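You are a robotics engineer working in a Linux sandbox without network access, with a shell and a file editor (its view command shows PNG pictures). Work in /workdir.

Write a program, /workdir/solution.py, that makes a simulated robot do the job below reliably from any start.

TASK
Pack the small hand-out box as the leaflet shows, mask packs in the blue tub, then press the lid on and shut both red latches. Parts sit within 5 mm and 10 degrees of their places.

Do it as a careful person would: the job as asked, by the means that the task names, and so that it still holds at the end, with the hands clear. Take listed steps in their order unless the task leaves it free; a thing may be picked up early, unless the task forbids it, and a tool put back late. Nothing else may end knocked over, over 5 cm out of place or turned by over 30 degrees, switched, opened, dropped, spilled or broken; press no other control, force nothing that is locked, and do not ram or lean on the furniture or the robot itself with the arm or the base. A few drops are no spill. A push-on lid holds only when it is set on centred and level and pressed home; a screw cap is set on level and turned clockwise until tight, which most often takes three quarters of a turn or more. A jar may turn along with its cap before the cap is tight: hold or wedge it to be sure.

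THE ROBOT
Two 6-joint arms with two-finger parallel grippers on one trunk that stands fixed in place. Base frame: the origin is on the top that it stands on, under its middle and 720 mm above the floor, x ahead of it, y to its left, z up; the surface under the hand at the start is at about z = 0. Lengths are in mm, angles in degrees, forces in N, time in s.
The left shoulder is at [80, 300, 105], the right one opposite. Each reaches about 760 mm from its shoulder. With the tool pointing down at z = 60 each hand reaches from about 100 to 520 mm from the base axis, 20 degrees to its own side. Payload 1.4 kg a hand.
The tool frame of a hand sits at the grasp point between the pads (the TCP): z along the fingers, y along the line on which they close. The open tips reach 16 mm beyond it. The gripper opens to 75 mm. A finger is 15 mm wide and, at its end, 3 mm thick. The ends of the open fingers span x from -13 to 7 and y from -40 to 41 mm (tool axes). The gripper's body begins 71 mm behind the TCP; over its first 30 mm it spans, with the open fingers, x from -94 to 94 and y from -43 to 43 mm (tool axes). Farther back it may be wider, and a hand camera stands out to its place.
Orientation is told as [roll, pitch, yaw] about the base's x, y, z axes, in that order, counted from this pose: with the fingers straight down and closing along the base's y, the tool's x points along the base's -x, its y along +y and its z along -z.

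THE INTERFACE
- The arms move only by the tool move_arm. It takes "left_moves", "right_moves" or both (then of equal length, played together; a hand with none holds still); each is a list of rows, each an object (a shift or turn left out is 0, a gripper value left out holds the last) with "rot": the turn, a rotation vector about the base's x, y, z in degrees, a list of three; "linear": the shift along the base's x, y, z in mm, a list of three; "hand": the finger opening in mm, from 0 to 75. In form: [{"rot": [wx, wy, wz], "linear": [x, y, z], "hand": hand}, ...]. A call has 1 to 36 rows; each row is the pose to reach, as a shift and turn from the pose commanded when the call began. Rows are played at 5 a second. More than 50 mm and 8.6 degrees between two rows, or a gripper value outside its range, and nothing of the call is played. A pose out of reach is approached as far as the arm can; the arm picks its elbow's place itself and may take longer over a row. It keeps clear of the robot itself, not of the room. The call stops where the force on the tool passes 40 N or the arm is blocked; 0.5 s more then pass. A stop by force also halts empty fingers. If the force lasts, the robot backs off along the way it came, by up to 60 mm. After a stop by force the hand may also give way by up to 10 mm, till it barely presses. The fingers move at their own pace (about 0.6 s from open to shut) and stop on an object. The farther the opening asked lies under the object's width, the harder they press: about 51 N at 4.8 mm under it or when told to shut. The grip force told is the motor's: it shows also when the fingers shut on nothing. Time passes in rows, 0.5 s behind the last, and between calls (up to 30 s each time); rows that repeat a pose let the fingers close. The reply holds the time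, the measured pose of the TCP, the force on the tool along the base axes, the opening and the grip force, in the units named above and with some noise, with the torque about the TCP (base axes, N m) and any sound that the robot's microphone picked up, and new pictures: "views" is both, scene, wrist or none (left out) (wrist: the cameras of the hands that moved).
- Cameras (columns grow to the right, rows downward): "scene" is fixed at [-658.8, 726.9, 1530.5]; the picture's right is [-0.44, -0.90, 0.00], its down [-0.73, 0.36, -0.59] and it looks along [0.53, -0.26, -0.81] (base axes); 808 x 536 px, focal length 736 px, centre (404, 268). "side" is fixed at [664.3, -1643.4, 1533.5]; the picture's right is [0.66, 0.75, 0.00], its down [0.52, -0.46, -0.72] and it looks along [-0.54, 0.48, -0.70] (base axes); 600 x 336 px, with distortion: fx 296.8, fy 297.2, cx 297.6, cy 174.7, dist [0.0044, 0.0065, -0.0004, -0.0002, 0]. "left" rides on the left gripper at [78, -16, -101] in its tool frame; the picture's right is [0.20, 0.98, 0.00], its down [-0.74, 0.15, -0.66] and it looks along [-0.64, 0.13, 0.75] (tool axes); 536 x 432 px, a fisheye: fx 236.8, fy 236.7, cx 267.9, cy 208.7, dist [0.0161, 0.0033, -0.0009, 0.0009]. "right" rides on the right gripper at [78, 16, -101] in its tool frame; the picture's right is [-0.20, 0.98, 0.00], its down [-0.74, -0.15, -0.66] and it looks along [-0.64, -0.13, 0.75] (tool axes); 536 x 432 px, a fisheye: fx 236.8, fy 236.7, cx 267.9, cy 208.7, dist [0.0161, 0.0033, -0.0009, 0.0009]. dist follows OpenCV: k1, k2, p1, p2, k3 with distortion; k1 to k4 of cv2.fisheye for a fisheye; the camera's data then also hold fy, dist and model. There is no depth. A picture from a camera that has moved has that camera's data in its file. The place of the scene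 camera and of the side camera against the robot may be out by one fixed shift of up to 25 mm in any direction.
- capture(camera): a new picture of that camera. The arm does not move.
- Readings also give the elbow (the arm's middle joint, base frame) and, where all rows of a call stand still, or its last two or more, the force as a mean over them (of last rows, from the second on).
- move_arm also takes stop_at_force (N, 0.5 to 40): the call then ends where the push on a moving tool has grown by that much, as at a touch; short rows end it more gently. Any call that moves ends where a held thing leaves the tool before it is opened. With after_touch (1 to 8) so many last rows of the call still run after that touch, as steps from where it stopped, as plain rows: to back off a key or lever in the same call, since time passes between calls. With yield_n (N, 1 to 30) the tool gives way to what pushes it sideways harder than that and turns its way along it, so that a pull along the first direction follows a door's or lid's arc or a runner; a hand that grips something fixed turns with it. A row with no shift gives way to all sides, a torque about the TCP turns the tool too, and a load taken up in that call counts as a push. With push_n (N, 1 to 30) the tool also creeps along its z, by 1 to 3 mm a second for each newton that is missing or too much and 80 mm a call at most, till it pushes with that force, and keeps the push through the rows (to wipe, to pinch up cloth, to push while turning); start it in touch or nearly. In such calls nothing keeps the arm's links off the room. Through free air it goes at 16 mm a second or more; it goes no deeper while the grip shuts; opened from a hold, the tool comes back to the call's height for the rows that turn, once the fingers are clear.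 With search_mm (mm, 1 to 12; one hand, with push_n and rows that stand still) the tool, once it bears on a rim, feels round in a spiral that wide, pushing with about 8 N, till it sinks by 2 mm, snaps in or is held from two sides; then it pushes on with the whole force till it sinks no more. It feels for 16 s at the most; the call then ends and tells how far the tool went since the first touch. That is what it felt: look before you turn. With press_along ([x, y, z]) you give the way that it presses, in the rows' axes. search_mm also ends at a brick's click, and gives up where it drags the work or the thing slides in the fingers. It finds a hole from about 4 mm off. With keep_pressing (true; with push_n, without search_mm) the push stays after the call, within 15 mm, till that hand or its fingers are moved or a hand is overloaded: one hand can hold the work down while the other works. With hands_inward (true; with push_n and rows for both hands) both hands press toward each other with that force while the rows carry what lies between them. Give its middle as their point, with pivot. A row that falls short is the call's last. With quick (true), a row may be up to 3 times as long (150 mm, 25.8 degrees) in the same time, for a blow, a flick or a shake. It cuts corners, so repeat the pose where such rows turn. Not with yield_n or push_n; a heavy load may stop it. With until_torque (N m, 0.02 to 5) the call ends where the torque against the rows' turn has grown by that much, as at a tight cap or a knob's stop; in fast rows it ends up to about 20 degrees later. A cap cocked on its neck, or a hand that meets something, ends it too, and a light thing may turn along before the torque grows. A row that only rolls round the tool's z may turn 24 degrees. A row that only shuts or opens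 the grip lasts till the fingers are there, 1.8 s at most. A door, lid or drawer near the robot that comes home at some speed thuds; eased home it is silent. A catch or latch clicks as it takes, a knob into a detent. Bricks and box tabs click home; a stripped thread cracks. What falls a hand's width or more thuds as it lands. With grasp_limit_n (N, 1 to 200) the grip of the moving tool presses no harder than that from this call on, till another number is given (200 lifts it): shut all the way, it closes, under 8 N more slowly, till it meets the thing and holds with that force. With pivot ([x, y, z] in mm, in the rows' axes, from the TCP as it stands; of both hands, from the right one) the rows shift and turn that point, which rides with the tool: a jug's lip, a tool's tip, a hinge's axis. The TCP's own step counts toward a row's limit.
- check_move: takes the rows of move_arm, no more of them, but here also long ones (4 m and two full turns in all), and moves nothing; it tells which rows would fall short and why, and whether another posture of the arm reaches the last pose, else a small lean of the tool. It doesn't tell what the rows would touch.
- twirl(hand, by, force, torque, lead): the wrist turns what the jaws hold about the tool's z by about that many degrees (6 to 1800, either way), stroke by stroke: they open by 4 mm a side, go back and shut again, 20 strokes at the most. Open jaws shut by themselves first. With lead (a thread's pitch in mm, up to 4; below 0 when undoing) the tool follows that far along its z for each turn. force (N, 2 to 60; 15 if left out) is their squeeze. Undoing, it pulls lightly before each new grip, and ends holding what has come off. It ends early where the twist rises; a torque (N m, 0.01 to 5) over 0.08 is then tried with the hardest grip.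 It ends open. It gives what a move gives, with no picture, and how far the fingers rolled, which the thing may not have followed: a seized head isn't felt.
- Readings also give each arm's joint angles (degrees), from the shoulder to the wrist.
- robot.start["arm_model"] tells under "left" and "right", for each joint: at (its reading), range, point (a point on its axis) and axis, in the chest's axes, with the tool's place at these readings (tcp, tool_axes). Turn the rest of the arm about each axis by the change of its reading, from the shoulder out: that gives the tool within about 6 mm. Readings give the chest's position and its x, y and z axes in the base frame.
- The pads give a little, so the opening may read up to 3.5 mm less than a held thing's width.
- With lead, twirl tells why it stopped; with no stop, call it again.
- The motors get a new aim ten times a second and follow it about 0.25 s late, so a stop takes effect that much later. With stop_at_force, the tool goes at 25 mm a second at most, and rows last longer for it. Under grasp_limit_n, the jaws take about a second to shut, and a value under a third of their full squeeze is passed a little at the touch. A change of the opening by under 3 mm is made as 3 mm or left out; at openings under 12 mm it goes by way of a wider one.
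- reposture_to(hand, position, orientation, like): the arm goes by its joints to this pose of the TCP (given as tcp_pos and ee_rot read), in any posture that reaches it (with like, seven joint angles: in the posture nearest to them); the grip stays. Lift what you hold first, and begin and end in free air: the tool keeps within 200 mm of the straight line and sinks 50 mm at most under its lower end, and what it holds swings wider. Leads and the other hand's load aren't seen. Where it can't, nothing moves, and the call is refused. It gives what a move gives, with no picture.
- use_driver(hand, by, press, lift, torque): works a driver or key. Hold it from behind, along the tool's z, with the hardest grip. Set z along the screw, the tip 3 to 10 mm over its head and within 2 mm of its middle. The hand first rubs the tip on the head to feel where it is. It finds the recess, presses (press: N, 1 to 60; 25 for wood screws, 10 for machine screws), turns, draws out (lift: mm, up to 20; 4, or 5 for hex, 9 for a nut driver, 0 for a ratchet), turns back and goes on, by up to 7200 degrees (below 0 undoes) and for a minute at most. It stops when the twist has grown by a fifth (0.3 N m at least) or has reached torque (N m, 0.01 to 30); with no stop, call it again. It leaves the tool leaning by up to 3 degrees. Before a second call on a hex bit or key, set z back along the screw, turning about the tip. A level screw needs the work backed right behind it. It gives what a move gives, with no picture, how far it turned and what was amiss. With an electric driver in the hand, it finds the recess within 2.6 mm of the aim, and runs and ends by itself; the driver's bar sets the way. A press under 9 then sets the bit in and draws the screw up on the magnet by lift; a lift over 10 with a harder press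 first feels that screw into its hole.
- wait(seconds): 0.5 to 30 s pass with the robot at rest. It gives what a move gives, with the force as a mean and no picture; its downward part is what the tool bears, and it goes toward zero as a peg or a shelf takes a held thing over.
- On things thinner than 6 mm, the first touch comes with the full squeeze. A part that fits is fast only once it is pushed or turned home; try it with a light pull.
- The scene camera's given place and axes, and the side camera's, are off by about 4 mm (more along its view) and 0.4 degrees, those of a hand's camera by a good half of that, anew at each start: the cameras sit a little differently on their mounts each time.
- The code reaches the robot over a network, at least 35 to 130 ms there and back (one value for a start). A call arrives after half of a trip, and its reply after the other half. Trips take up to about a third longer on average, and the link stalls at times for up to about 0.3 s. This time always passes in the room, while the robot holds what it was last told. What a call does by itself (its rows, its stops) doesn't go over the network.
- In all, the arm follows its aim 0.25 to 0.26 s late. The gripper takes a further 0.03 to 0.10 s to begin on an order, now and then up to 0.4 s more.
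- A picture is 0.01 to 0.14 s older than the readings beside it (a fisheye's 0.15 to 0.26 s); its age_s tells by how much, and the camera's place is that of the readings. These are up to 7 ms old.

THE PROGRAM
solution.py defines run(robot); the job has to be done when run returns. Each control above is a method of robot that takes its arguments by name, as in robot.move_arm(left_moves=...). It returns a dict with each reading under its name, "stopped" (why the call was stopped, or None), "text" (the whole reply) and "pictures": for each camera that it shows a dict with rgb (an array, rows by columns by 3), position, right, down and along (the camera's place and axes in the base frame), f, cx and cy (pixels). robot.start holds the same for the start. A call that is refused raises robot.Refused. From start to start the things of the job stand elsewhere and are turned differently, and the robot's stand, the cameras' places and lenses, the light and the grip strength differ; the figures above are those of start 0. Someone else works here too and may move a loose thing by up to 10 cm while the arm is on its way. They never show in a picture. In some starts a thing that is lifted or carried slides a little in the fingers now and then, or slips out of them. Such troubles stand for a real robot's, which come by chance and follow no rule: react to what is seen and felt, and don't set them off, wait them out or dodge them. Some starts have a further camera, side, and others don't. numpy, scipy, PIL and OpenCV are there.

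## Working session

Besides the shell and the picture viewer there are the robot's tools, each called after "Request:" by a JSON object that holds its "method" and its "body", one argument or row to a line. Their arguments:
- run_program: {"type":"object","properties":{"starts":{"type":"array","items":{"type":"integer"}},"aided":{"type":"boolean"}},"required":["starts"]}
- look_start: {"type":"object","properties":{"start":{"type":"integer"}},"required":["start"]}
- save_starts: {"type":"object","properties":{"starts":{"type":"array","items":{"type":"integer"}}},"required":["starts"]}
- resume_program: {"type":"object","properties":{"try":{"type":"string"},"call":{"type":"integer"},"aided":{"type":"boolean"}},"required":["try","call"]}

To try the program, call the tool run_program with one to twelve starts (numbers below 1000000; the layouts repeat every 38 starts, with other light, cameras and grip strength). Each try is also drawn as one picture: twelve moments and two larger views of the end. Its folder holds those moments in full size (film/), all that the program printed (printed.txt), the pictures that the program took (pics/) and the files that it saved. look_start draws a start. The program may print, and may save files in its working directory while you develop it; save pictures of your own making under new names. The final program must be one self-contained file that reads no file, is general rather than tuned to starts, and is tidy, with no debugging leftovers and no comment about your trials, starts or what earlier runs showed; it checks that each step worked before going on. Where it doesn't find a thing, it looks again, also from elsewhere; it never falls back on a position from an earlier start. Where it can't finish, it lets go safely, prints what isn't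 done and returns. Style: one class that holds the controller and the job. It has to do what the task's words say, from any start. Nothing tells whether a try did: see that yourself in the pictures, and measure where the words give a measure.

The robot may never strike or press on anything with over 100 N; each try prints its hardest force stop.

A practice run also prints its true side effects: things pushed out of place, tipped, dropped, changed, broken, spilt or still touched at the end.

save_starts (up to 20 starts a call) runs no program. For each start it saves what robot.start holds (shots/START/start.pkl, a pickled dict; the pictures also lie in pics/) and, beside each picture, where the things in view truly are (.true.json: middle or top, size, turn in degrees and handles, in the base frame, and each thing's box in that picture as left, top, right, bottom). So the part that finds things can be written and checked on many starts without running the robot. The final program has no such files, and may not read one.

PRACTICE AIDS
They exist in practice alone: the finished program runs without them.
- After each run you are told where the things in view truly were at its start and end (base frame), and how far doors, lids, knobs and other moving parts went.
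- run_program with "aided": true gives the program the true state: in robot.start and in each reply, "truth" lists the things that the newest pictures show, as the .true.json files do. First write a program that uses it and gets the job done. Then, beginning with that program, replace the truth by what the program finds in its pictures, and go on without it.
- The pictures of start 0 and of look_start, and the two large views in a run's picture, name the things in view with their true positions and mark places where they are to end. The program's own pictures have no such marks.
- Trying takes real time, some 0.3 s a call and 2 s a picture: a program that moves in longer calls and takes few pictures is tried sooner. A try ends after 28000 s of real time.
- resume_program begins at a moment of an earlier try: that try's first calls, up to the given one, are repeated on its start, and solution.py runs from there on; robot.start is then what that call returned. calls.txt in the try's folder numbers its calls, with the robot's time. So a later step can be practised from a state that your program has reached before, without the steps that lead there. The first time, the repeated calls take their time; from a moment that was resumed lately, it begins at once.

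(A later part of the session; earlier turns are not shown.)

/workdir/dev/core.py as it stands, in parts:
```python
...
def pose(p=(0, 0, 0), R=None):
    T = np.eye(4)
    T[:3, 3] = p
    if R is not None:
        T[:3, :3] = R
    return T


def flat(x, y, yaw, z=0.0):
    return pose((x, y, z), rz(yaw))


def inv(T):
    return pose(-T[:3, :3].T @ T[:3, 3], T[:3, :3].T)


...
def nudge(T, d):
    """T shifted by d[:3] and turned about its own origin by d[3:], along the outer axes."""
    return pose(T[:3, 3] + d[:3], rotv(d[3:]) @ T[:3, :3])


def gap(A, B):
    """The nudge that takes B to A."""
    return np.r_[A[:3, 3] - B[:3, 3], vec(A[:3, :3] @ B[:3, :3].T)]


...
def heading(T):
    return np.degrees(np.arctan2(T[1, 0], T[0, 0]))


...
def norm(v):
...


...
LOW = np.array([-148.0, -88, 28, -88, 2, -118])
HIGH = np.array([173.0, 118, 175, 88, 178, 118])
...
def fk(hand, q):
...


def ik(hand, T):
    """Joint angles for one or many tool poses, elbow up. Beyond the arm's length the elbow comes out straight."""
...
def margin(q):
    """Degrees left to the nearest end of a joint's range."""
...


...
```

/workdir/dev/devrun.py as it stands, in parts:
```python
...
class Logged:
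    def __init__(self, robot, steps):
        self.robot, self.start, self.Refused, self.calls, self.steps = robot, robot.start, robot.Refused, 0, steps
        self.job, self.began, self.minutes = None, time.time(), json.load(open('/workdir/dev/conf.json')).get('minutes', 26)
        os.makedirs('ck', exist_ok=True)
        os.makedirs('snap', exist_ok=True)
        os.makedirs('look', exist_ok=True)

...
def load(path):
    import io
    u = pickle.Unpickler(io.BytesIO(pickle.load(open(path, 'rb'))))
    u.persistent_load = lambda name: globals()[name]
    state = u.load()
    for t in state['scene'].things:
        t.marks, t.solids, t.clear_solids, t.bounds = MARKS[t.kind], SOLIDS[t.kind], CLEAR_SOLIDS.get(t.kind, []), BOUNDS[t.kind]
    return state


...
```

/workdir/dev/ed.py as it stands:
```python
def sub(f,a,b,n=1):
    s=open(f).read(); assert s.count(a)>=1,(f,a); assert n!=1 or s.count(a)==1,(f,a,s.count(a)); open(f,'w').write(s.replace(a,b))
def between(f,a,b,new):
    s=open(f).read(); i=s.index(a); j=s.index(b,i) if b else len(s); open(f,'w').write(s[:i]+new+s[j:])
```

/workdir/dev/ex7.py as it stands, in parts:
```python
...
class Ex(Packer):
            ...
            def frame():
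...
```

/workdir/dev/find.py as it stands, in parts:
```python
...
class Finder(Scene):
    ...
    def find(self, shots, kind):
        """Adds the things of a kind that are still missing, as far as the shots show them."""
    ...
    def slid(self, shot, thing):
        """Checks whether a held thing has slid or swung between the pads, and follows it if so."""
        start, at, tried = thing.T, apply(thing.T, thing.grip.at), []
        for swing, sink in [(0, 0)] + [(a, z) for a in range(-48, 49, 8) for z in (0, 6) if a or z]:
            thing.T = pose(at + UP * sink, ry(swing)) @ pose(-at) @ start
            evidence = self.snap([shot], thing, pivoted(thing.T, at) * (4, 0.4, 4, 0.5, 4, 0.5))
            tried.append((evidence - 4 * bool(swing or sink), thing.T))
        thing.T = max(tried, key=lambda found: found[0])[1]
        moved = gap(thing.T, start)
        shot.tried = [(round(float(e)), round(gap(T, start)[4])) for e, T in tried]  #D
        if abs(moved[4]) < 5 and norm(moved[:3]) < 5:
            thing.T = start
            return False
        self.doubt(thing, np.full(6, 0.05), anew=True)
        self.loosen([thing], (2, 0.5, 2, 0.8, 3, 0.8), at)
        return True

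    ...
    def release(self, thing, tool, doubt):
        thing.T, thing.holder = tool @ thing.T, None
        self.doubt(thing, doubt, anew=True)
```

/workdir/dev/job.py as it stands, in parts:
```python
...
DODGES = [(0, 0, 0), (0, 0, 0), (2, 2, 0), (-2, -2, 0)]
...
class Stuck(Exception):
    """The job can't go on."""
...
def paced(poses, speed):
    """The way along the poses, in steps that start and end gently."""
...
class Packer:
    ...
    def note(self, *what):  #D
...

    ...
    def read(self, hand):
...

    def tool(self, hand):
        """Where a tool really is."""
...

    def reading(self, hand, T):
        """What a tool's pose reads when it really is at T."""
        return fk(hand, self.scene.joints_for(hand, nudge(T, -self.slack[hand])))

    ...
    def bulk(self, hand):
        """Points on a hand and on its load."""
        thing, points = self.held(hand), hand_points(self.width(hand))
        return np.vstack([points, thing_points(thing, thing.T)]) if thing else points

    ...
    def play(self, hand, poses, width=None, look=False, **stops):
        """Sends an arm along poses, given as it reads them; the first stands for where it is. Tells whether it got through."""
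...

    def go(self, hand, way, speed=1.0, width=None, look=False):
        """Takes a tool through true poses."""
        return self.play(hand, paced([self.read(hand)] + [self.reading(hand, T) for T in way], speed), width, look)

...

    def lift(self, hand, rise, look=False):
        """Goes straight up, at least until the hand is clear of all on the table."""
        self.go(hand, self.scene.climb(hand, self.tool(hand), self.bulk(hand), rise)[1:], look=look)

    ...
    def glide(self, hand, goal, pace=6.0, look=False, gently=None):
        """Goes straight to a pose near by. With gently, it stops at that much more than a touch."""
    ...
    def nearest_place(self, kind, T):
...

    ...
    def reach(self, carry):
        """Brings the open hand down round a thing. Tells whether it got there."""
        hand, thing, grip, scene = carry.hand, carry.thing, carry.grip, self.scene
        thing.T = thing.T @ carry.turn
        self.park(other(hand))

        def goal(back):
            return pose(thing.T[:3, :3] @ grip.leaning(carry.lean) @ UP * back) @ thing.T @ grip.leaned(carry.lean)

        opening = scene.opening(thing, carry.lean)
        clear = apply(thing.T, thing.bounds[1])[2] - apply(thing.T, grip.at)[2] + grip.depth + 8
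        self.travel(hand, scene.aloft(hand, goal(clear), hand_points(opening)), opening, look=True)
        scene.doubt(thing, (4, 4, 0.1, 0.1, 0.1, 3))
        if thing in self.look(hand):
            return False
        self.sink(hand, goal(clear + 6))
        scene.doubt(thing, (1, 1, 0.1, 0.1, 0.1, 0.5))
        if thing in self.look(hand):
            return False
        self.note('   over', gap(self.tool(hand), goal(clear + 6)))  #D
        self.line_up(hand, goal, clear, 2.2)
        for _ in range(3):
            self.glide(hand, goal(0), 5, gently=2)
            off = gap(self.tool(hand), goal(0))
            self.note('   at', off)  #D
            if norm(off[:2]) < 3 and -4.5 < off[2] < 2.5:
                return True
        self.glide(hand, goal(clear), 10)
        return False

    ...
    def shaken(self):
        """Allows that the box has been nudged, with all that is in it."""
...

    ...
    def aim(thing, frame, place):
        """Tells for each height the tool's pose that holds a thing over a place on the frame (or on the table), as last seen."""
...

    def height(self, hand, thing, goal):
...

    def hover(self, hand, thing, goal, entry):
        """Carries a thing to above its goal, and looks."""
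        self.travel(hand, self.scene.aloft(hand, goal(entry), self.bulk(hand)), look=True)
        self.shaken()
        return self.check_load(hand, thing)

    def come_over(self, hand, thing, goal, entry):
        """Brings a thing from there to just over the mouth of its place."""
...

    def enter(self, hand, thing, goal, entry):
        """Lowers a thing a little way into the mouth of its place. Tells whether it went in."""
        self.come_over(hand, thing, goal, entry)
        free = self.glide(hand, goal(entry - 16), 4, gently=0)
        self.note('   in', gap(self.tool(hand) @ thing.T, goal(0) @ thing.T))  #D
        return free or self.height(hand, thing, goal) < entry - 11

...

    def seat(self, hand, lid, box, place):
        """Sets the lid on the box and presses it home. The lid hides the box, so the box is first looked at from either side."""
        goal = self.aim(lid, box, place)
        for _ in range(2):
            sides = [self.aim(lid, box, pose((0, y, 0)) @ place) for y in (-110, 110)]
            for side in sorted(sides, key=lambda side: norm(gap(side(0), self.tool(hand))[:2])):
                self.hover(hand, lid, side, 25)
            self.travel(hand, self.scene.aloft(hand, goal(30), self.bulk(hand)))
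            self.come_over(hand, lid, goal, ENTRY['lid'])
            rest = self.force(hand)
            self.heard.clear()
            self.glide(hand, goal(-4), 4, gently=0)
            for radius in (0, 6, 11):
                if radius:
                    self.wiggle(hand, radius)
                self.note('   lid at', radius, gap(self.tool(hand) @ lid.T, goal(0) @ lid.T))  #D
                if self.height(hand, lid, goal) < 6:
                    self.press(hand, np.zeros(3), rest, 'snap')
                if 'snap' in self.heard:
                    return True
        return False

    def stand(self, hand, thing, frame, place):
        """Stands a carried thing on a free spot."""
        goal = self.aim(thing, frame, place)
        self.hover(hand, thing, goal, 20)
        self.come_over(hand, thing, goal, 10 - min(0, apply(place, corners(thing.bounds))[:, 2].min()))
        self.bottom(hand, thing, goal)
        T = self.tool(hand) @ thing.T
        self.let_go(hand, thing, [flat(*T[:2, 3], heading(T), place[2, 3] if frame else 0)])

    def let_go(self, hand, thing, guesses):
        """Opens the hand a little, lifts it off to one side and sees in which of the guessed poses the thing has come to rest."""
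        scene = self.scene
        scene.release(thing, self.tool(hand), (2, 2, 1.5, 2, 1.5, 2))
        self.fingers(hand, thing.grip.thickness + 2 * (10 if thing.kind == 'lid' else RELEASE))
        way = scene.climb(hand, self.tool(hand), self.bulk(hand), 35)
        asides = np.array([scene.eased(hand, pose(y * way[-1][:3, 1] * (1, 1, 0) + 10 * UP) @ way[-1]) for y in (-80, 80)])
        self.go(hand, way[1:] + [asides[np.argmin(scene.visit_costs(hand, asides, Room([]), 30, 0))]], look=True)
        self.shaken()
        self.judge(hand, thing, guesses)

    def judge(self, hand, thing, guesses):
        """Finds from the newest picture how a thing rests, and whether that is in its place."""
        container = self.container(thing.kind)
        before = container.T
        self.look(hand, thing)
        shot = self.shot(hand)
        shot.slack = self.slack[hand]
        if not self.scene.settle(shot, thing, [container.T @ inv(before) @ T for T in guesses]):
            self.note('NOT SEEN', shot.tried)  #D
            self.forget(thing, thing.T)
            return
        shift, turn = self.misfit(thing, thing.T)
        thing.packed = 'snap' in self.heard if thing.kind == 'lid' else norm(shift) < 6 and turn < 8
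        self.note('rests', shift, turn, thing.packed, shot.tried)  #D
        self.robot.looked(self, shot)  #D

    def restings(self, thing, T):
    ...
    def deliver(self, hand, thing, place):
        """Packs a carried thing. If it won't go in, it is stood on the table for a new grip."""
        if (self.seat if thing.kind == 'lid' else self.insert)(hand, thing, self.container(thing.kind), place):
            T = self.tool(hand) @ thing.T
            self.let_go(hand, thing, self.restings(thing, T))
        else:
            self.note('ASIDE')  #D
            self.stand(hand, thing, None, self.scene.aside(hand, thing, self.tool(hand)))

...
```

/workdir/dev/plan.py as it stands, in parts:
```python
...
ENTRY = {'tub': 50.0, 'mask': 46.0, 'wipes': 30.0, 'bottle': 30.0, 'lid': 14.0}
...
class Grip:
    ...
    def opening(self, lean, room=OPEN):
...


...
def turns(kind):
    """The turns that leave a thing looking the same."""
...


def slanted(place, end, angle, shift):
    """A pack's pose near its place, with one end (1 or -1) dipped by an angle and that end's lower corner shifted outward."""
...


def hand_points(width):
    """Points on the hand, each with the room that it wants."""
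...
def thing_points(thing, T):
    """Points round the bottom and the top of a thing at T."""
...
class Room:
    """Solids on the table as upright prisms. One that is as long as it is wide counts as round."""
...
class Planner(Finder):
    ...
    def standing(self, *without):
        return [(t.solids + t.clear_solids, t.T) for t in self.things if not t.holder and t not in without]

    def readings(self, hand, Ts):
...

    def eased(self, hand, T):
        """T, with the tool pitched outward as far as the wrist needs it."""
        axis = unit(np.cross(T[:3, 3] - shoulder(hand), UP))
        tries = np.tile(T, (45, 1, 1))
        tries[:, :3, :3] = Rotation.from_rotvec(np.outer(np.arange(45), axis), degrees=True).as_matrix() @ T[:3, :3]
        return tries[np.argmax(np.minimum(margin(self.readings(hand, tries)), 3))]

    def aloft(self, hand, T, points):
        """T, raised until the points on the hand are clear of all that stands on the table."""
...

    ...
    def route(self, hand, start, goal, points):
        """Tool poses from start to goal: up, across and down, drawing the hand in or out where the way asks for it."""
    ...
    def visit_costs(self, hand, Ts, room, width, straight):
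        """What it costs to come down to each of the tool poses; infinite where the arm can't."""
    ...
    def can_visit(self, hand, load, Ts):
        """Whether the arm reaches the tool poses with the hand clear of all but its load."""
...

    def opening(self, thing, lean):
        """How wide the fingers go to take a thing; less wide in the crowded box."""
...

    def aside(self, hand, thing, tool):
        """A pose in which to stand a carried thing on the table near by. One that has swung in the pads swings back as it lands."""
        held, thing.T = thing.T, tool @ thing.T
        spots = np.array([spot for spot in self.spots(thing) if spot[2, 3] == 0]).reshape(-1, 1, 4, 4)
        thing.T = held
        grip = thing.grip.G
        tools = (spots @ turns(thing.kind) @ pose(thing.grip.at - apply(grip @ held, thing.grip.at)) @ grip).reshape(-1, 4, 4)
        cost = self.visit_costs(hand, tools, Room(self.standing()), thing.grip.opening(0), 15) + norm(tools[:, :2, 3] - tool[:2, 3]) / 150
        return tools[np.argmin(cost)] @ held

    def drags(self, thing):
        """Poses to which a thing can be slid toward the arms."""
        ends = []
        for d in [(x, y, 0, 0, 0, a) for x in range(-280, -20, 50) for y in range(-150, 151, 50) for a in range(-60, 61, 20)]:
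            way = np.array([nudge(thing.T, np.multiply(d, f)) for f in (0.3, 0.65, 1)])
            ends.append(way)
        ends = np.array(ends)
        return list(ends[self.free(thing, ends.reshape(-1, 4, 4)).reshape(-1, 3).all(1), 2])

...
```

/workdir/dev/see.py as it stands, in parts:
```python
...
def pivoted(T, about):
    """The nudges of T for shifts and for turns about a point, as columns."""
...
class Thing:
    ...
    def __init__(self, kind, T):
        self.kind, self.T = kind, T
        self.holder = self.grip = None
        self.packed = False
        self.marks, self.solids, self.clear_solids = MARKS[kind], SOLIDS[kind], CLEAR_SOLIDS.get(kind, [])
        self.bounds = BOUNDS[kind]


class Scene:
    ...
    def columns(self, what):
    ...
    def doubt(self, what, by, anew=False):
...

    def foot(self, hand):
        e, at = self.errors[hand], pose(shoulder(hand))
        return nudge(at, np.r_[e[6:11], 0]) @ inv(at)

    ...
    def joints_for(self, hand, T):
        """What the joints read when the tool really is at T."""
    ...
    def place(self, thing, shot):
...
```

```bash
cd /workdir/dev; cat > /tmp/e2.py <<'EOF'
import sys; sys.path.insert(0,'/workdir/dev')
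from ed import *
J='/workdir/dev/job.py'; F='/workdir/dev/find.py'; P='/workdir/dev/plan.py'; S='/workdir/dev/see.py'
sub(J,"""        return fk(hand, self.scene.joints_for(hand, nudge(T, -self.slack[hand])))""",
"""        return fk(hand, np.clip(self.scene.joints_for(hand, nudge(T, -self.slack[hand])), LOW, HIGH))""")
between(J,"    def go(self, hand, way","    def lift(self, hand",'''    def go(self, hand, way, speed=1.0, width=None, look=False, wind=False):
        """Takes a tool through true poses. With wind, the wrist ends turning the way that it will turn when the hand goes down,
        so that its friction doesn't hold it back then."""
        poses, ending = [self.read(hand)] + [self.reading(hand, T) for T in way], []
        if wind:
            q = ik(hand, poses.pop())
            first, *ending = [fk(hand, q + np.eye(6)[3] * share * min(4, HIGH[3] - q[3])) for share in (1, 0.6, 0.2, 0)]
            poses.append(first)
        return self.play(hand, paced(poses, speed) + ending, width, look)

    def travel(self, hand, goal, width=None, look=False, wind=False):
        """Goes over the things on the table to a pose."""
        for _ in range(3):
            way = self.scene.route(hand, self.tool(hand), self.scene.eased(hand, goal), self.bulk(hand))
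            if self.go(hand, way[1:], 1.0, width, look, wind) or norm(gap(self.tool(hand), way[-1])) < 25:
                return
            self.lift(hand, 30)
        raise Stuck(f'the {hand} arm is hindered')

''')
sub(J,"""        return np.vstack([points, thing_points(thing, thing.T)]) if thing else points""",
"""        return np.vstack([points, thing_points(thing, thing.T) + (0, 0, 0, 20 * thing.knocked)]) if thing else points""")
sub(J,"scene.aloft(hand, goal(clear), hand_points(opening)), opening, look=True)","scene.aloft(hand, goal(clear), hand_points(opening)), opening, look=True, wind=True)")
sub(J,"""        self.travel(hand, self.scene.aloft(hand, goal(entry), self.bulk(hand)), look=True)
        self.shaken()""","""        self.travel(hand, self.scene.aloft(hand, goal(entry + 9), self.bulk(hand)), look=True, wind=True)
        self.shaken()""")
sub(J,"self.travel(hand, self.scene.aloft(hand, goal(30), self.bulk(hand)))","self.travel(hand, self.scene.aloft(hand, goal(30), self.bulk(hand)), wind=True)")
between(J,"    def enter(self, hand, thing, goal, entry):","    def seat(self, hand, lid",'''    def lower(self, hand, thing, goal, to, within, pushes=(0, 1)):
        """Lowers a thing to a height over its goal, or until it stands. Tells whether it came within so much of that."""
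        for push in pushes:
            self.glide(hand, goal(to), 4, gently=push)
            self.note('   down', to, gap(self.tool(hand) @ thing.T, goal(0) @ thing.T))  #D
            if self.height(hand, thing, goal) < to + within:
                return True
        return False

    def enter(self, hand, thing, frame, place, slants):
        """Brings a thing a little way into the mouth of its place. Tells whether it went in. A slant is an end and an angle:
        a pack goes in with that end first, leans it on the slot's wall, and is levelled there."""
        entry = ENTRY[thing.kind]

        def goal(end, angle, shift):
            return self.aim(thing, frame, slanted(place, end, angle, shift))

        end, angle = next((slant for slant in slants if self.scene.can_visit(
            hand, thing, [goal(*slant, -4.5)(rise) for rise in (entry - 16, entry + 9)])), (0, 0))
        self.note('   slant', end, angle)  #D
        self.hover(hand, thing, goal(end, angle, -4.5), entry)
        self.come_over(hand, thing, goal(end, angle, -4.5), entry)
        if not self.lower(hand, thing, goal(end, angle, -4.5), entry - 16, 5):
            return False
        for angle in (angle, 0) if end else ():
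            self.glide(hand, goal(end, angle, 3.5)(entry - 15), 3, gently=3)
            self.note('   leant', gap(self.tool(hand) @ thing.T, goal(end, angle, 0)(entry - 15) @ thing.T))  #D
        return True

    def insert(self, hand, thing, frame, place):
        """Lowers a carried thing into its place on the frame. Tells whether it stands as deep as it should."""
        goal, inward = self.aim(thing, frame, place), -np.sign(place[0, 0])
        slants = [(inward, 12), (-inward, 12), (inward, 8), (-inward, 8)]
        for dodge in DODGES:
            hooked = thing.kind == 'wipes' or thing.kind == 'mask' and thing.knocked
            if self.enter(hand, thing, frame, pose(dodge) @ place, slants * hooked):
                self.lower(hand, thing, goal, -4, 8)
                if self.height(hand, thing, goal) < 8.5:
                    return True
            thing.knocked = True
            self.hover(hand, thing, goal, ENTRY[thing.kind])
            swung = norm(gap(inv(thing.T), thing.grip.G)[3:])
            if swung > 15 and thing.kind != 'bottle' or not self.scene.can_visit(hand, thing, [goal(0), goal(ENTRY[thing.kind])]):
                break
        return False

''')
between(J,"    def stand(self, hand, thing, frame, place):","    def let_go(self",'''    def stand(self, hand, thing, frame, place):
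        """Stands a carried thing on a free spot."""
        goal = self.aim(thing, frame, place)
        if thing.knocked:
            self.travel(hand, self.scene.aloft(hand, goal(40), self.bulk(hand)), wind=True)
            self.sink(hand, goal(35))
        else:
            self.hover(hand, thing, goal, 10)
            self.come_over(hand, thing, goal, 10)
        self.lower(hand, thing, goal, -4, 8, (0, 1, 5))
        T = self.tool(hand) @ thing.T
        self.let_go(hand, thing, [flat(*T[:2, 3], heading(T), place[2, 3])])

''')
sub(J,"""        thing.packed = 'snap' in self.heard if thing.kind == 'lid' else norm(shift) < 6 and turn < 8
""","""        thing.packed = 'snap' in self.heard if thing.kind == 'lid' else norm(shift) < 6 and turn < 8
        if thing.packed and thing.kind != 'lid':
            self.scene.tie(thing, container, self.nearest_place(thing.kind, thing.T))
""")
sub(J,"""            self.stand(hand, thing, None, self.scene.aside(hand, thing, self.tool(hand)))""",
"""            if thing.kind != 'bottle':
                thing.T = inv(thing.grip.G)
            self.stand(hand, thing, None, self.scene.aside(hand, thing, self.tool(hand)))""")
sub(S,"        self.packed = False\n","        self.packed = self.knocked = False\n")
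sub(S,"""    def foot(self, hand):""","""    def tie(self, thing, frame, place):
        \"\"\"A thing stands at a place on a frame: it is as level as that, and from now on it moves with the frame.\"\"\"
        thing.T = nudge(place, np.clip(gap(thing.T, place), -3, 3) * (1, 1, 0, 0, 0, 1))
        A = np.eye(len(self.cov))
        A[self.columns(thing)] = pivoted(thing.T, frame.T[:3, 3]) @ A[self.columns(frame)]
        self.cov = A @ self.cov @ A.T
        self.doubt(thing, (1, 1, 0.3, 0.4, 0.3, 0.7))

    def foot(self, hand):""")
sub(F,"""        for swing, sink in [(0, 0)] + [(a, z) for a in range(-48, 49, 8) for z in (0, 6) if a or z]:""",
"""        swings = range(-48, 49, 8) if thing.knocked or thing.kind in ('tub', 'lid') else [0]
        for swing, sink in [(0, 0)] + [(a, z) for a in swings for z in (0, 6, 12) if a or z]:""")
sub(F,"tried.append((evidence - 4 * bool(swing or sink), thing.T))","tried.append((evidence - 3 * bool(swing) - sink / 4, thing.T))")
sub(F,"if abs(moved[4]) < 5 and norm(moved[:3]) < 5:","if abs(moved[4]) < 5 and norm(moved[:3]) < 4:")
sub(F,"        thing.T, thing.holder = tool @ thing.T, None\n","        thing.T, thing.holder, thing.knocked = tool @ thing.T, None, False\n")
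sub(P,"return tries[np.argmax(np.minimum(margin(self.readings(hand, tries)), 3))]",
"q = self.readings(hand, tries)\n        return tries[np.argmax(np.minimum(np.minimum(HIGH[3] - q[:, 3], q[:, 2] - LOW[2]), 3))]")
sub(P,"""        return [(t.solids + t.clear_solids, t.T) for t in self.things if not t.holder and t not in without]""",
"""        \"\"\"What is in the hand's way. A pack in its slot gives way a little.\"\"\"
        return [([b * (1, 0.75 if t.packed and t.kind in ('mask', 'wipes') else 1, 1) for b in t.solids + t.clear_solids], t.T)
                for t in self.things if not t.holder and t not in without]""")
between(P,"    def aside(self, hand, thing, tool):","    def drags(self, thing):",'''    def aside(self, hand, thing, tool):
        """A pose in which to stand a carried thing on the table near by."""
        held, thing.T = thing.T, tool @ thing.T
        spots = np.array([spot @ S for spot in self.spots(thing) if spot[2, 3] == 0 for S in turns(thing.kind)])
        thing.T = held
        cost = self.visit_costs(hand, spots @ inv(held), Room(self.standing()), thing.grip.opening(0), 15)
        return spots[np.argmin(cost + norm(spots[:, :2, 3] - tool[:2, 3]) / 150)]

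''')
sub('/workdir/dev/devrun.py',"        t.marks, t.solids","        t.knocked = getattr(t, 'knocked', False)\n        t.marks, t.solids")
EOF
python3 /tmp/e2.py; python3 build.py devrun; python3 -c "
import sys; sys.path.insert(0,'/workdir'); import solution"; cat > nt.sh <<'EOF'
#!/bin/bash
# brief notes of a run
grep -E "rests|====|SLID|SLIP|ASIDE|NOT SEEN|lid at|latch|swung|heard|stop|LOST${2}" /workdir/runs/$1/notes.txt | grep -v "changed by as much" | cut -c1-150
EOF
chmod +x nt.sh
```

```text
(no output)
```

Request:
{"method": "run_program", "body": {
  "starts": [9,22],
  "aided": true
}}

```text
start 9: the program ran to its end; ended at 923 s after 313 calls; force stops 5, the hardest at 44 N; side effects: hb latch right is still touched; hb wipes4 is still touched; picture: runs/023_start9/film.png
truly, at the start (base frame, mm): hand-out box middle [238.0, 1.0, 38.0], turned 178.0 degrees; mask tub middle [541.0, 95.0, 22.0], turned -81.0 degrees; face mask pack middle [239.0, 509.0, 28.0], turned -164.0 degrees; pocket wipes pack middle [436.0, -236.0, 28.0], turned -163.0 degrees; pocket gel bottle middle [417.0, -148.0, 33.0], turned -113.0 degrees; face mask pack middle [193.0, 188.0, 28.0], turned -60.0 degrees; pocket wipes pack middle [262.0, -447.0, 28.0], turned -24.0 degrees; pocket gel bottle middle [508.0, -17.0, 33.0], turned 87.0 degrees; face mask pack middle [350.0, 245.0, 28.0], turned -163.0 degrees; pocket wipes pack middle [440.0, -433.0, 28.0], turned 70.0 degrees; pocket gel bottle middle [525.0, -400.0, 33.0], turned 156.0 degrees; face mask pack middle [305.0, 371.0, 28.0], turned -12.0 degrees; pocket wipes pack middle [380.0, -341.0, 28.0], turned -170.0 degrees; pocket gel bottle middle [498.0, -168.0, 33.0], turned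 -3.0 degrees; face mask pack middle [322.0, 426.0, 28.0], turned 12.0 degrees; pocket wipes pack middle [515.0, -315.0, 28.0], turned -37.0 degrees
truly, at the end (base frame, mm): hand-out box middle [234.0, 2.0, 37.0], turned 177.0 degrees; mask tub middle [314.0, -1.0, 26.0], turned -2.0 degrees; face mask pack middle [314.0, -35.0, 36.0], turned 178.0 degrees; pocket wipes pack middle [205.0, 37.0, 32.0], turned 177.0 degrees; pocket gel bottle middle [417.0, -148.0, 33.0], turned -113.0 degrees; face mask pack middle [311.0, -69.0, 36.0], turned 177.0 degrees; pocket wipes pack middle [199.0, -31.0, 32.0], turned -3.0 degrees; pocket gel bottle middle [508.0, -17.0, 33.0], turned 87.0 degrees; face mask pack middle [315.0, -1.0, 36.0], turned 178.0 degrees; pocket wipes pack middle [197.0, -63.0, 42.0], turned 177.0 degrees; pocket gel bottle middle [525.0, -400.0, 33.0], turned 156.0 degrees; face mask pack middle [317.0, 68.0, 36.0], turned -2.0 degrees; pocket wipes pack middle [203.0, 4.0, 32.0], turned 178.0 degrees; pocket gel bottle middle [498.0, -168.0, 33.0], turned -3.0 degrees; face mask pack middle [317.0, 33.0, 36.0], turned -3.0 degrees; pocket wipes pack middle [199.0, -65.0, 99.0], turned -2.0 degrees
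Traceback (most recent call last):
  File "solution.py", line 2028, in run
    begin(robot).run()
    ~~~~~~~~~~~~~~~~^^
  File "solution.py", line 1923, in run
    self.step()
    ~~~~~~~~~^^
  File "solution.py", line 1914, in step
    self.advance(next(kind for kind in ORDER if sum(thing.packed for thing in self.all(kind)) < COUNTS[kind]))
    ~~~~~~~~~~~~^^^^^^^^^^^^^^^^^^^^^^^^^^^^^^^^^^^^^^^^^^^^^^^^^^^^^^^^^^^^^^^^^^^^^^^^^^^^^^^^^^^^^^^^^^^^^^
  File "solution.py", line 1828, in advance
    self.deliver(carry.hand, carry.thing, place)
    ~~~~~~~~~~~~^^^^^^^^^^^^^^^^^^^^^^^^^^^^^^^^
  File "solution.py", line 1782, in deliver
    if (self.seat if thing.kind == 'lid' else self.insert)(hand, thing, self.container(thing.kind), place):
       ~~~~~~~~~~~~~~~~~~~~~~~~~~~~~~~~~~~~~~~~~~~~~~~~~~~^^^^^^^^^^^^^^^^^^^^^^^^^^^^^^^^^^^^^^^^^^^^^^^^
  File "solution.py", line 1699, in insert
    if self.enter(hand, thing, frame, pose(dodge) @ place, slants * hooked):
       ~~~~~~~~~~^^^^^^^^^^^^^^^^^^^^^^^^^^^^^^^^^^^^^^^^^^^^^^^^^^^^^^^^^^
  File "solution.py", line 1685, in enter
    self.come_over(hand, thing, goal(end, angle, -4.5), entry)
    ~~~~~~~~~~~~~~^^^^^^^^^^^^^^^^^^^^^^^^^^^^^^^^^^^^^^^^^^^^
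  File "solution.py", line 1662, in come_over
    self.line_up(hand, goal, entry + 3, 1.2)
    ~~~~~~~~~~~~^^^^^^^^^^^^^^^^^^^^^^^^^^^^
  File "solution.py", line 1450, in line_up
    free = self.glide(hand, goal(rise), 2, gently=8)
  File "solution.py", line 1445, in glide
    return self.play(hand, [nudge(start, d * share) for share in shares], look=look, **stops)
           ~~~~~~~~~^^^^^^^^^^^^^^^^^^^^^^^^^^^^^^^^^^^^^^^^^^^^^^^^^^^^^^^^^^^^^^^^^^^^^^^^^
  File "solution.py", line 1390, in play
    self.reply = self.robot.move_arm(**{hand + '_moves': moves}, views='wrist' if look and not poses else 'none', **stops)
                 ~~~~~~~~~~~~~~~~~~~^^^^^^^^^^^^^^^^^^^^^^^^^^^^^^^^^^^^^^^^^^^^^^^^^^^^^^^^^^^^^^^^^^^^^^^^^^^^^^^^^^^^^^
  File "solution.py", line 1954, in call
    raise RuntimeError('out of time')
RuntimeError: out of time

start 22: the program ran to its end; ended at 806 s after 278 calls; force stops 0; side effects: none; picture: runs/023_start22/film.png
truly, at the start (base frame, mm): hand-out box middle [247.0, -26.0, 38.0], turned 4.0 degrees; mask tub middle [618.0, 46.0, 22.0], turned -68.0 degrees; face mask pack middle [285.0, 261.0, 28.0], turned -25.0 degrees; pocket wipes pack middle [261.0, -225.0, 28.0], turned -81.0 degrees; pocket gel bottle middle [536.0, -152.0, 33.0], turned 143.0 degrees; face mask pack middle [290.0, 164.0, 28.0], turned 7.0 degrees; pocket wipes pack middle [414.0, -171.0, 28.0], turned 0.0 degrees; pocket gel bottle middle [499.0, -253.0, 33.0], turned 112.0 degrees; face mask pack middle [261.0, 341.0, 28.0], turned -11.0 degrees; pocket wipes pack middle [259.0, -520.0, 28.0], turned 177.0 degrees; pocket gel bottle middle [462.0, -94.0, 33.0], turned 29.0 degrees; face mask pack middle [349.0, 402.0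, 28.0], turned 10.0 degrees; pocket wipes pack middle [428.0, -324.0, 28.0], turned 173.0 degrees; pocket gel bottle middle [381.0, -556.0, 33.0], turned 125.0 degrees; face mask pack middle [285.0, 522.0, 28.0], turned 131.0 degrees; pocket wipes pack middle [299.0, -394.0, 28.0], turned -16.0 degrees
truly, at the end (base frame, mm): hand-out box middle [263.0, -29.0, 38.0], turned 16.0 degrees; mask tub middle [188.0, -52.0, 26.0], turned -164.0 degrees; face mask pack middle [180.0, -18.0, 36.0], turned 16.0 degrees; pocket wipes pack middle [275.0, 44.0, 32.0], turned -164.0 degrees; pocket gel bottle middle [343.0, 65.0, 37.0], turned 164.0 degrees; face mask pack middle [199.0, -84.0, 36.0], turned 16.0 degrees; pocket wipes pack middle [285.0, 11.0, 32.0], turned 16.0 degrees; pocket gel bottle middle [361.0, -1.0, 37.0], turned 118.0 degrees; face mask pack middle [169.0, 13.0, 36.0], turned 16.0 degrees; pocket wipes pack middle [314.0, -86.0, 32.0], turned -164.0 degrees; pocket gel bottle middle [353.0, 32.0, 37.0], turned 22.0 degrees; face mask pack middle [189.0, -52.0, 36.0], turned 16.0 degrees; pocket wipes pack middle [294.0, -21.0, 32.0], turned -164.0 degrees; pocket gel bottle middle [382.0, -66.0, 37.0], turned -174.0 degrees; face mask pack middle [208.0, -117.0, 36.0], turned 16.0 degrees; pocket wipes pack middle [304.0, -54.0, 32.0], turned 16.0 degrees
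Not done: the left arm is hindered
```

```bash
cd /workdir/dev; ./nt.sh 023_start22 | tail -32; echo; ./nt.sh 023_start9 | sed -n '12,90p'
```

```text
131 407 ==== wipes right 2.1 lean 0 at [ 0.  0. 47.] [ 417.3 -172.9] -> [33.3 34.   4. ] 
145 444 rests [-0.8 -0.4  0.1] 1.0 True ([11, -21, -19], 0.71, 31)
145 444 ==== wipes right 2.2 lean 0 at [ 0.  0. 47.] [ 262.4 -521.2] -> [ 33.3 -68.    4. ] 
159 483 rests [0.4 0.  0.1] 1.0 True ([10, -21, -17], 0.66, 39)
159 483 ==== wipes right 2.4 lean 0 at [ 0.  0. 47.] [ 264.1 -226.1] -> [33.3 68.   4. ] 
173 523 rests [-1.5  0.3  0. ] 0.9 True ([8, -22, -16], 0.54, 43)
173 523 ==== bottle right 1.5 lean 0 at [ 0.  0. 58.] [ 369.2 -265.7] -> [103.2 -34.    4. ] 
180 544    in hand [-1.  -0.1  3.7 -0.   1.7  0. ] 18.6 SLID
185 554 rests [-0.4  0.1  0.3] 0.1 True ([20], 0.9, 32)
185 554 ==== bottle right 1.7 lean 0 at [ 0.  0. 58.] [ 384.6 -557.4] -> [103.2 -68.    4. ] 
197 587 rests [ 0.1 -0.4  0.2] 0.1 True ([18], 0.85, 33)
197 587 ==== bottle right 1.8 lean 0 at [ 0.  0. 58.] [ 501.8 -254.9] -> [103.2   0.    4. ] 
203 604    in hand [-1.6 -0.2  6.   0.1  0.2 -0. ] 18.3 SLID
209 618 rests [-1.1 -0.7  0.2] 0.3 True ([20], 0.91, 32)
209 618 ==== bottle right 1.8 lean 0 at [ 0.  0. 58.] [465.8 -95.3] -> [103.2  34.    4. ] 
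215 634    in hand [-1.5  0.1  6.3 -0.   1.3  0. ] 18.6 SLID
227 665 rests [-0.4 -0.4  0.3] 0.3 True ([21], 0.92, 32)
227 665 ==== bottle right 2.1 lean 0 at [ 0.  0. 58.] [ 539.4 -153.2] -> [103.2  68.    4. ] 
233 682    in hand [-3.4 -0.2  2.8  0.1 -1.  -0. ] 18.3 SLID
239 696 rests [-0.4  0.4  0.3] 0.2 True ([20], 0.88, 32)
239 696 ==== lid left 3.6 lean 10 at [ 0.  0. 31.] [599.5 365. ] -> [ 0.   0.  70.2] 
252 742    lid at 0 [-0.3  0.9  1.2 -0.  -0.2 -0.3]
255 TEXT ['heard: snap']
258 752 rests [-0.5 -0.2 -0.3] 0.4 True ([147], 0.85, 338)
258 752 ==== room right [21.7 -2.6  0.5 -0.2 -0.2 14.4]
269 786 ==== latch left [112.4 -73.5]
272 796 stop ['row 1 (row 1: the arm would meet the other arm; short by 16.0 mm and 3.0 degrees)'] [56.  17.2 49.9 -2.   3.2 11.9] [1.2, 5.7, -2.6]
273 797 stop ['row 1 (row 1: the arm would meet the other arm; short by 6.0 mm and 1.0 degrees)'] [ -0.1  -0.3 -29.5   5.    0.6  -0.2] [-1.0, 5.0, -2
274 798 stop ['row 1 (row 1: the arm would meet the other arm; short by 9.0 mm and 2.0 degrees)'] [56.3 17.  50.2 -2.   3.1 11.8] [-0.4, 5.5, -1.3]
275 798 stop ['row 1 (row 1: the arm would meet the other arm; short by 5.0 mm and 1.0 degrees)'] [ -0.4  -0.1 -29.8   4.9   0.8  -0.1] [1.1, 4.3, -1.
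276 799 stop ['row 1 (row 1: the arm would meet the other arm; short by 10.0 mm and 2.0 degrees)'] [56.3 16.9 50.2 -2.   3.1 11.8] [0.5, 4.6, -1.8]
277 800 stop ['row 1 (row 1: the arm would meet the other arm; short by 6.0 mm and 1.0 degrees)'] [ -0.4  -0.1 -29.8   4.9   0.8  -0.1] [0.3, 4.6, -1.

75 254 ==== mask left 2.0 lean 0 at [ 0.  0. 47.] [310. 374.] -> [  0. -68.   3.] 
88 290 rests [-0.1 -0.2  0.3] 1.3 True ([28, -21, -24], 1.0, 38)
88 290 ==== mask left 2.0 lean 0 at [ 0.  0. 47.] [243.  512.7] -> [ 0. 34.  3.] 
100 326 rests [ 0.2 -0.6  0.3] 1.3 True ([28, -21, -25], 1.0, 38)
100 326 ==== mask right 2.6 lean 0 at [ 0.  0. 47.] [197.8 191.3] -> [ 0. 68.  3.] 
113 369 rests [-0.9  0.9  0.2] 1.7 True ([28, -24, -22], 0.99, 38)
113 369 ==== wipes right 1.4 lean 0 at [ 0.  0. 47.] [ 266.4 -444.6] -> [33.3 34.   4. ] 
127 409 rests [1.2 0.  0.2] 1.1 True ([10, -15, -15], 0.64, 40)
127 409 ==== wipes right 2.1 lean 0 at [ 0.  0. 47.] [ 384.9 -338.6] -> [33.3  0.   4. ] 
142 448 rests [2.2 0.3 0.2] 1.0 True ([4, -19, -18], 0.51, 37)
142 448 ==== wipes right 2.1 lean 0 at [ 0.  0. 47.] [ 440.9 -233.4] -> [ 33.3 -34.    4. ] 
156 485 rests [ 2.6 -0.3  0.3] 0.7 True ([9, -19, -18], 0.68, 29)
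156 485 ==== wipes right 2.5 lean 0 at [ 0.  0. 47.] [ 444.7 -430.1] -> [33.3 68.   4. ] 
162 506    in hand [-2.9 -0.1  2.9 -0.  -0.9 -0.1] 20.6 SLID
171 525 rests [-0.9 -0.7 11.4] 12.5 False ([-10, 8, -17], 0.65, 50)
171 525 ==== wipes right 2.6 lean 0 at [ 0.  0. 47.] [ 519.7 -313.1] -> [33.3 68.   4. ] 
186 570    in hand [-29.8   0.4   2.2  -0.1 -33.8   0.3] 20.4 SLID
186 570 ASIDE
191 585 rests [  2.9 -96.5  -4.3] 28.5 False ([-7], 0.37, 105)
191 585 ==== wipes right 2.3 lean 0 at [ 0.  0. 47.] [ 209.9 -161. ] -> [33.3 68.   4. ] 
201 TEXT ['stops so far: 1, the hardest at 42 N']
201 614 stop stopped in row 7 (right hand): the force on the tool passed its limit at 42 N (the re [-3.5  0.4  8.8  1.3  1.1  0. ] [2.0, -2.8, 17.0]
202 TEXT ['stops so far: 1, the hardest at 42 N']
203 TEXT ['stops so far: 1, the hardest at 42 N']
204 TEXT ['stops so far: 1, the hardest at 42 N']
204 618 stop ['row 6 (row 6: joint 4 at its end (1 is at the shoulder); short by 4.0 mm and 1.0 de [-6.7 -7.4 -0.8 -2.6  1.5  0.1] [2.6, 2.2, -0.6]
204 618 ASIDE
205 TEXT ['stops so far: 1, the hardest at 42 N']
205 622 stop ['row 8 (row 8: joint 4 at its end (1 is at the shoulder); short by 3.0 mm and 1.0 de [-8.1 -6.   1.2 -1.2  2.   0.1] [2.7, 1.8, 1.8]
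206 TEXT ['stops so far: 1, the hardest at 42 N']
207 TEXT ['stops so far: 1, the hardest at 42 N']
208 TEXT ['stops so far: 1, the hardest at 42 N']
209 TEXT ['stops so far: 1, the hardest at 42 N']
209 632 rests [ 40.6 -98.8  -4.3] 25.7 False ([1], 0.46, 101)
209 632 ==== wipes right 2.3 lean 0 at [ 0.  0. 47.] [ 248.  -162.9] -> [33.3 68.   4. ] 
210 TEXT ['stops so far: 1, the hardest at 42 N']
211 TEXT ['stops so far: 1, the hardest at 42 N']
212 TEXT ['stops so far: 1, the hardest at 42 N']
213 TEXT ['stops so far: 1, the hardest at 42 N']
214 TEXT ['stops so far: 1, the hardest at 42 N']
215 TEXT ['stops so far: 1, the hardest at 42 N']
216 TEXT ['stops so far: 1, the hardest at 42 N']
217 TEXT ['stops so far: 1, the hardest at 42 N']
218 TEXT ['stops so far: 1, the hardest at 42 N']
219 TEXT ['stops so far: 1, the hardest at 42 N']
220 TEXT ['stops so far: 2, the hardest at 42 N']
220 662 stop stopped in row 6 (right hand): the force on the tool passed its limit at 41 N (the re [-2.3  0.9  8.6  1.   0.3  0.5] [1.2, -2.4, 17.1]
221 TEXT ['stops so far: 2, the hardest at 42 N']
222 TEXT ['stops so far: 2, the hardest at 42 N']
223 TEXT ['stops so far: 2, the hardest at 42 N']
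223 667 stop ['row 7 (row 7: joint 4 at its end (1 is at the shoulder); short by 5.0 mm and 1.0 de [ -8.1 -10.1  -1.2  -3.    2.2   0.2] [2.8, 2.2, 0.
223 667 ASIDE
224 TEXT ['stops so far: 2, the hardest at 42 N']
225 TEXT ['stops so far: 2, the hardest at 42 N']
226 TEXT ['stops so far: 2, the hardest at 42 N']
227 TEXT ['stops so far: 2, the hardest at 42 N']
228 TEXT ['stops so far: 2, the hardest at 42 N']
228 681 rests [ 37.2 -95.6  -4.4] 2.9 False ([-5], 0.32, 43)
228 681 ==== wipes right 2.2 lean 0 at [ 0.  0. 47.] [ 245.8 -159. ] -> [33.3 68.   4. ] 
229 TEXT ['stops so far: 2, the hardest at 42 N']
230 TEXT ['stops so far: 2, the hardest at 42 N']
231 TEXT ['stops so far: 2, the hardest at 42 N']
232 TEXT ['stops so far: 2, the hardest at 42 N']
233 TEXT ['stops so far: 2, the hardest at 42 N']
234 TEXT ['stops so far: 2, the hardest at 42 N']
235 TEXT ['stops so far: 2, the hardest at 42 N']
235 701    in hand [ 5.5 -0.7 -4.5  0.2  7.2 -0.7] 20.6 SLID
236 TEXT ['stops so far: 3, the hardest at 43 N']
236 706 stop stopped in row 17 (right hand): the force on the tool passed its limit at 43 N (the r [-1.1  0.1  8.3  0.7  0.5  0.7] [0.1, -2.2, 17.0]
237 TEXT ['stops so far: 3, the hardest at 43 N']
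238 TEXT ['stops so far: 3, the hardest at 43 N']
239 TEXT ['stops so far: 3, the hardest at 43 N']
239 711 ASIDE
240 TEXT ['stops so far: 3, the hardest at 43 N']
241 TEXT ['stops so far: 3, the hardest at 43 N']
242 TEXT ['stops so far: 3, the hardest at 43 N']
243 TEXT ['stops so far: 3, the hardest at 43 N']
244 TEXT ['stops so far: 3, the hardest at 43 N']
244 725 rests [  -4.  -133.1   -4.6] 1.6 False ([5], 0.52, 74)
```

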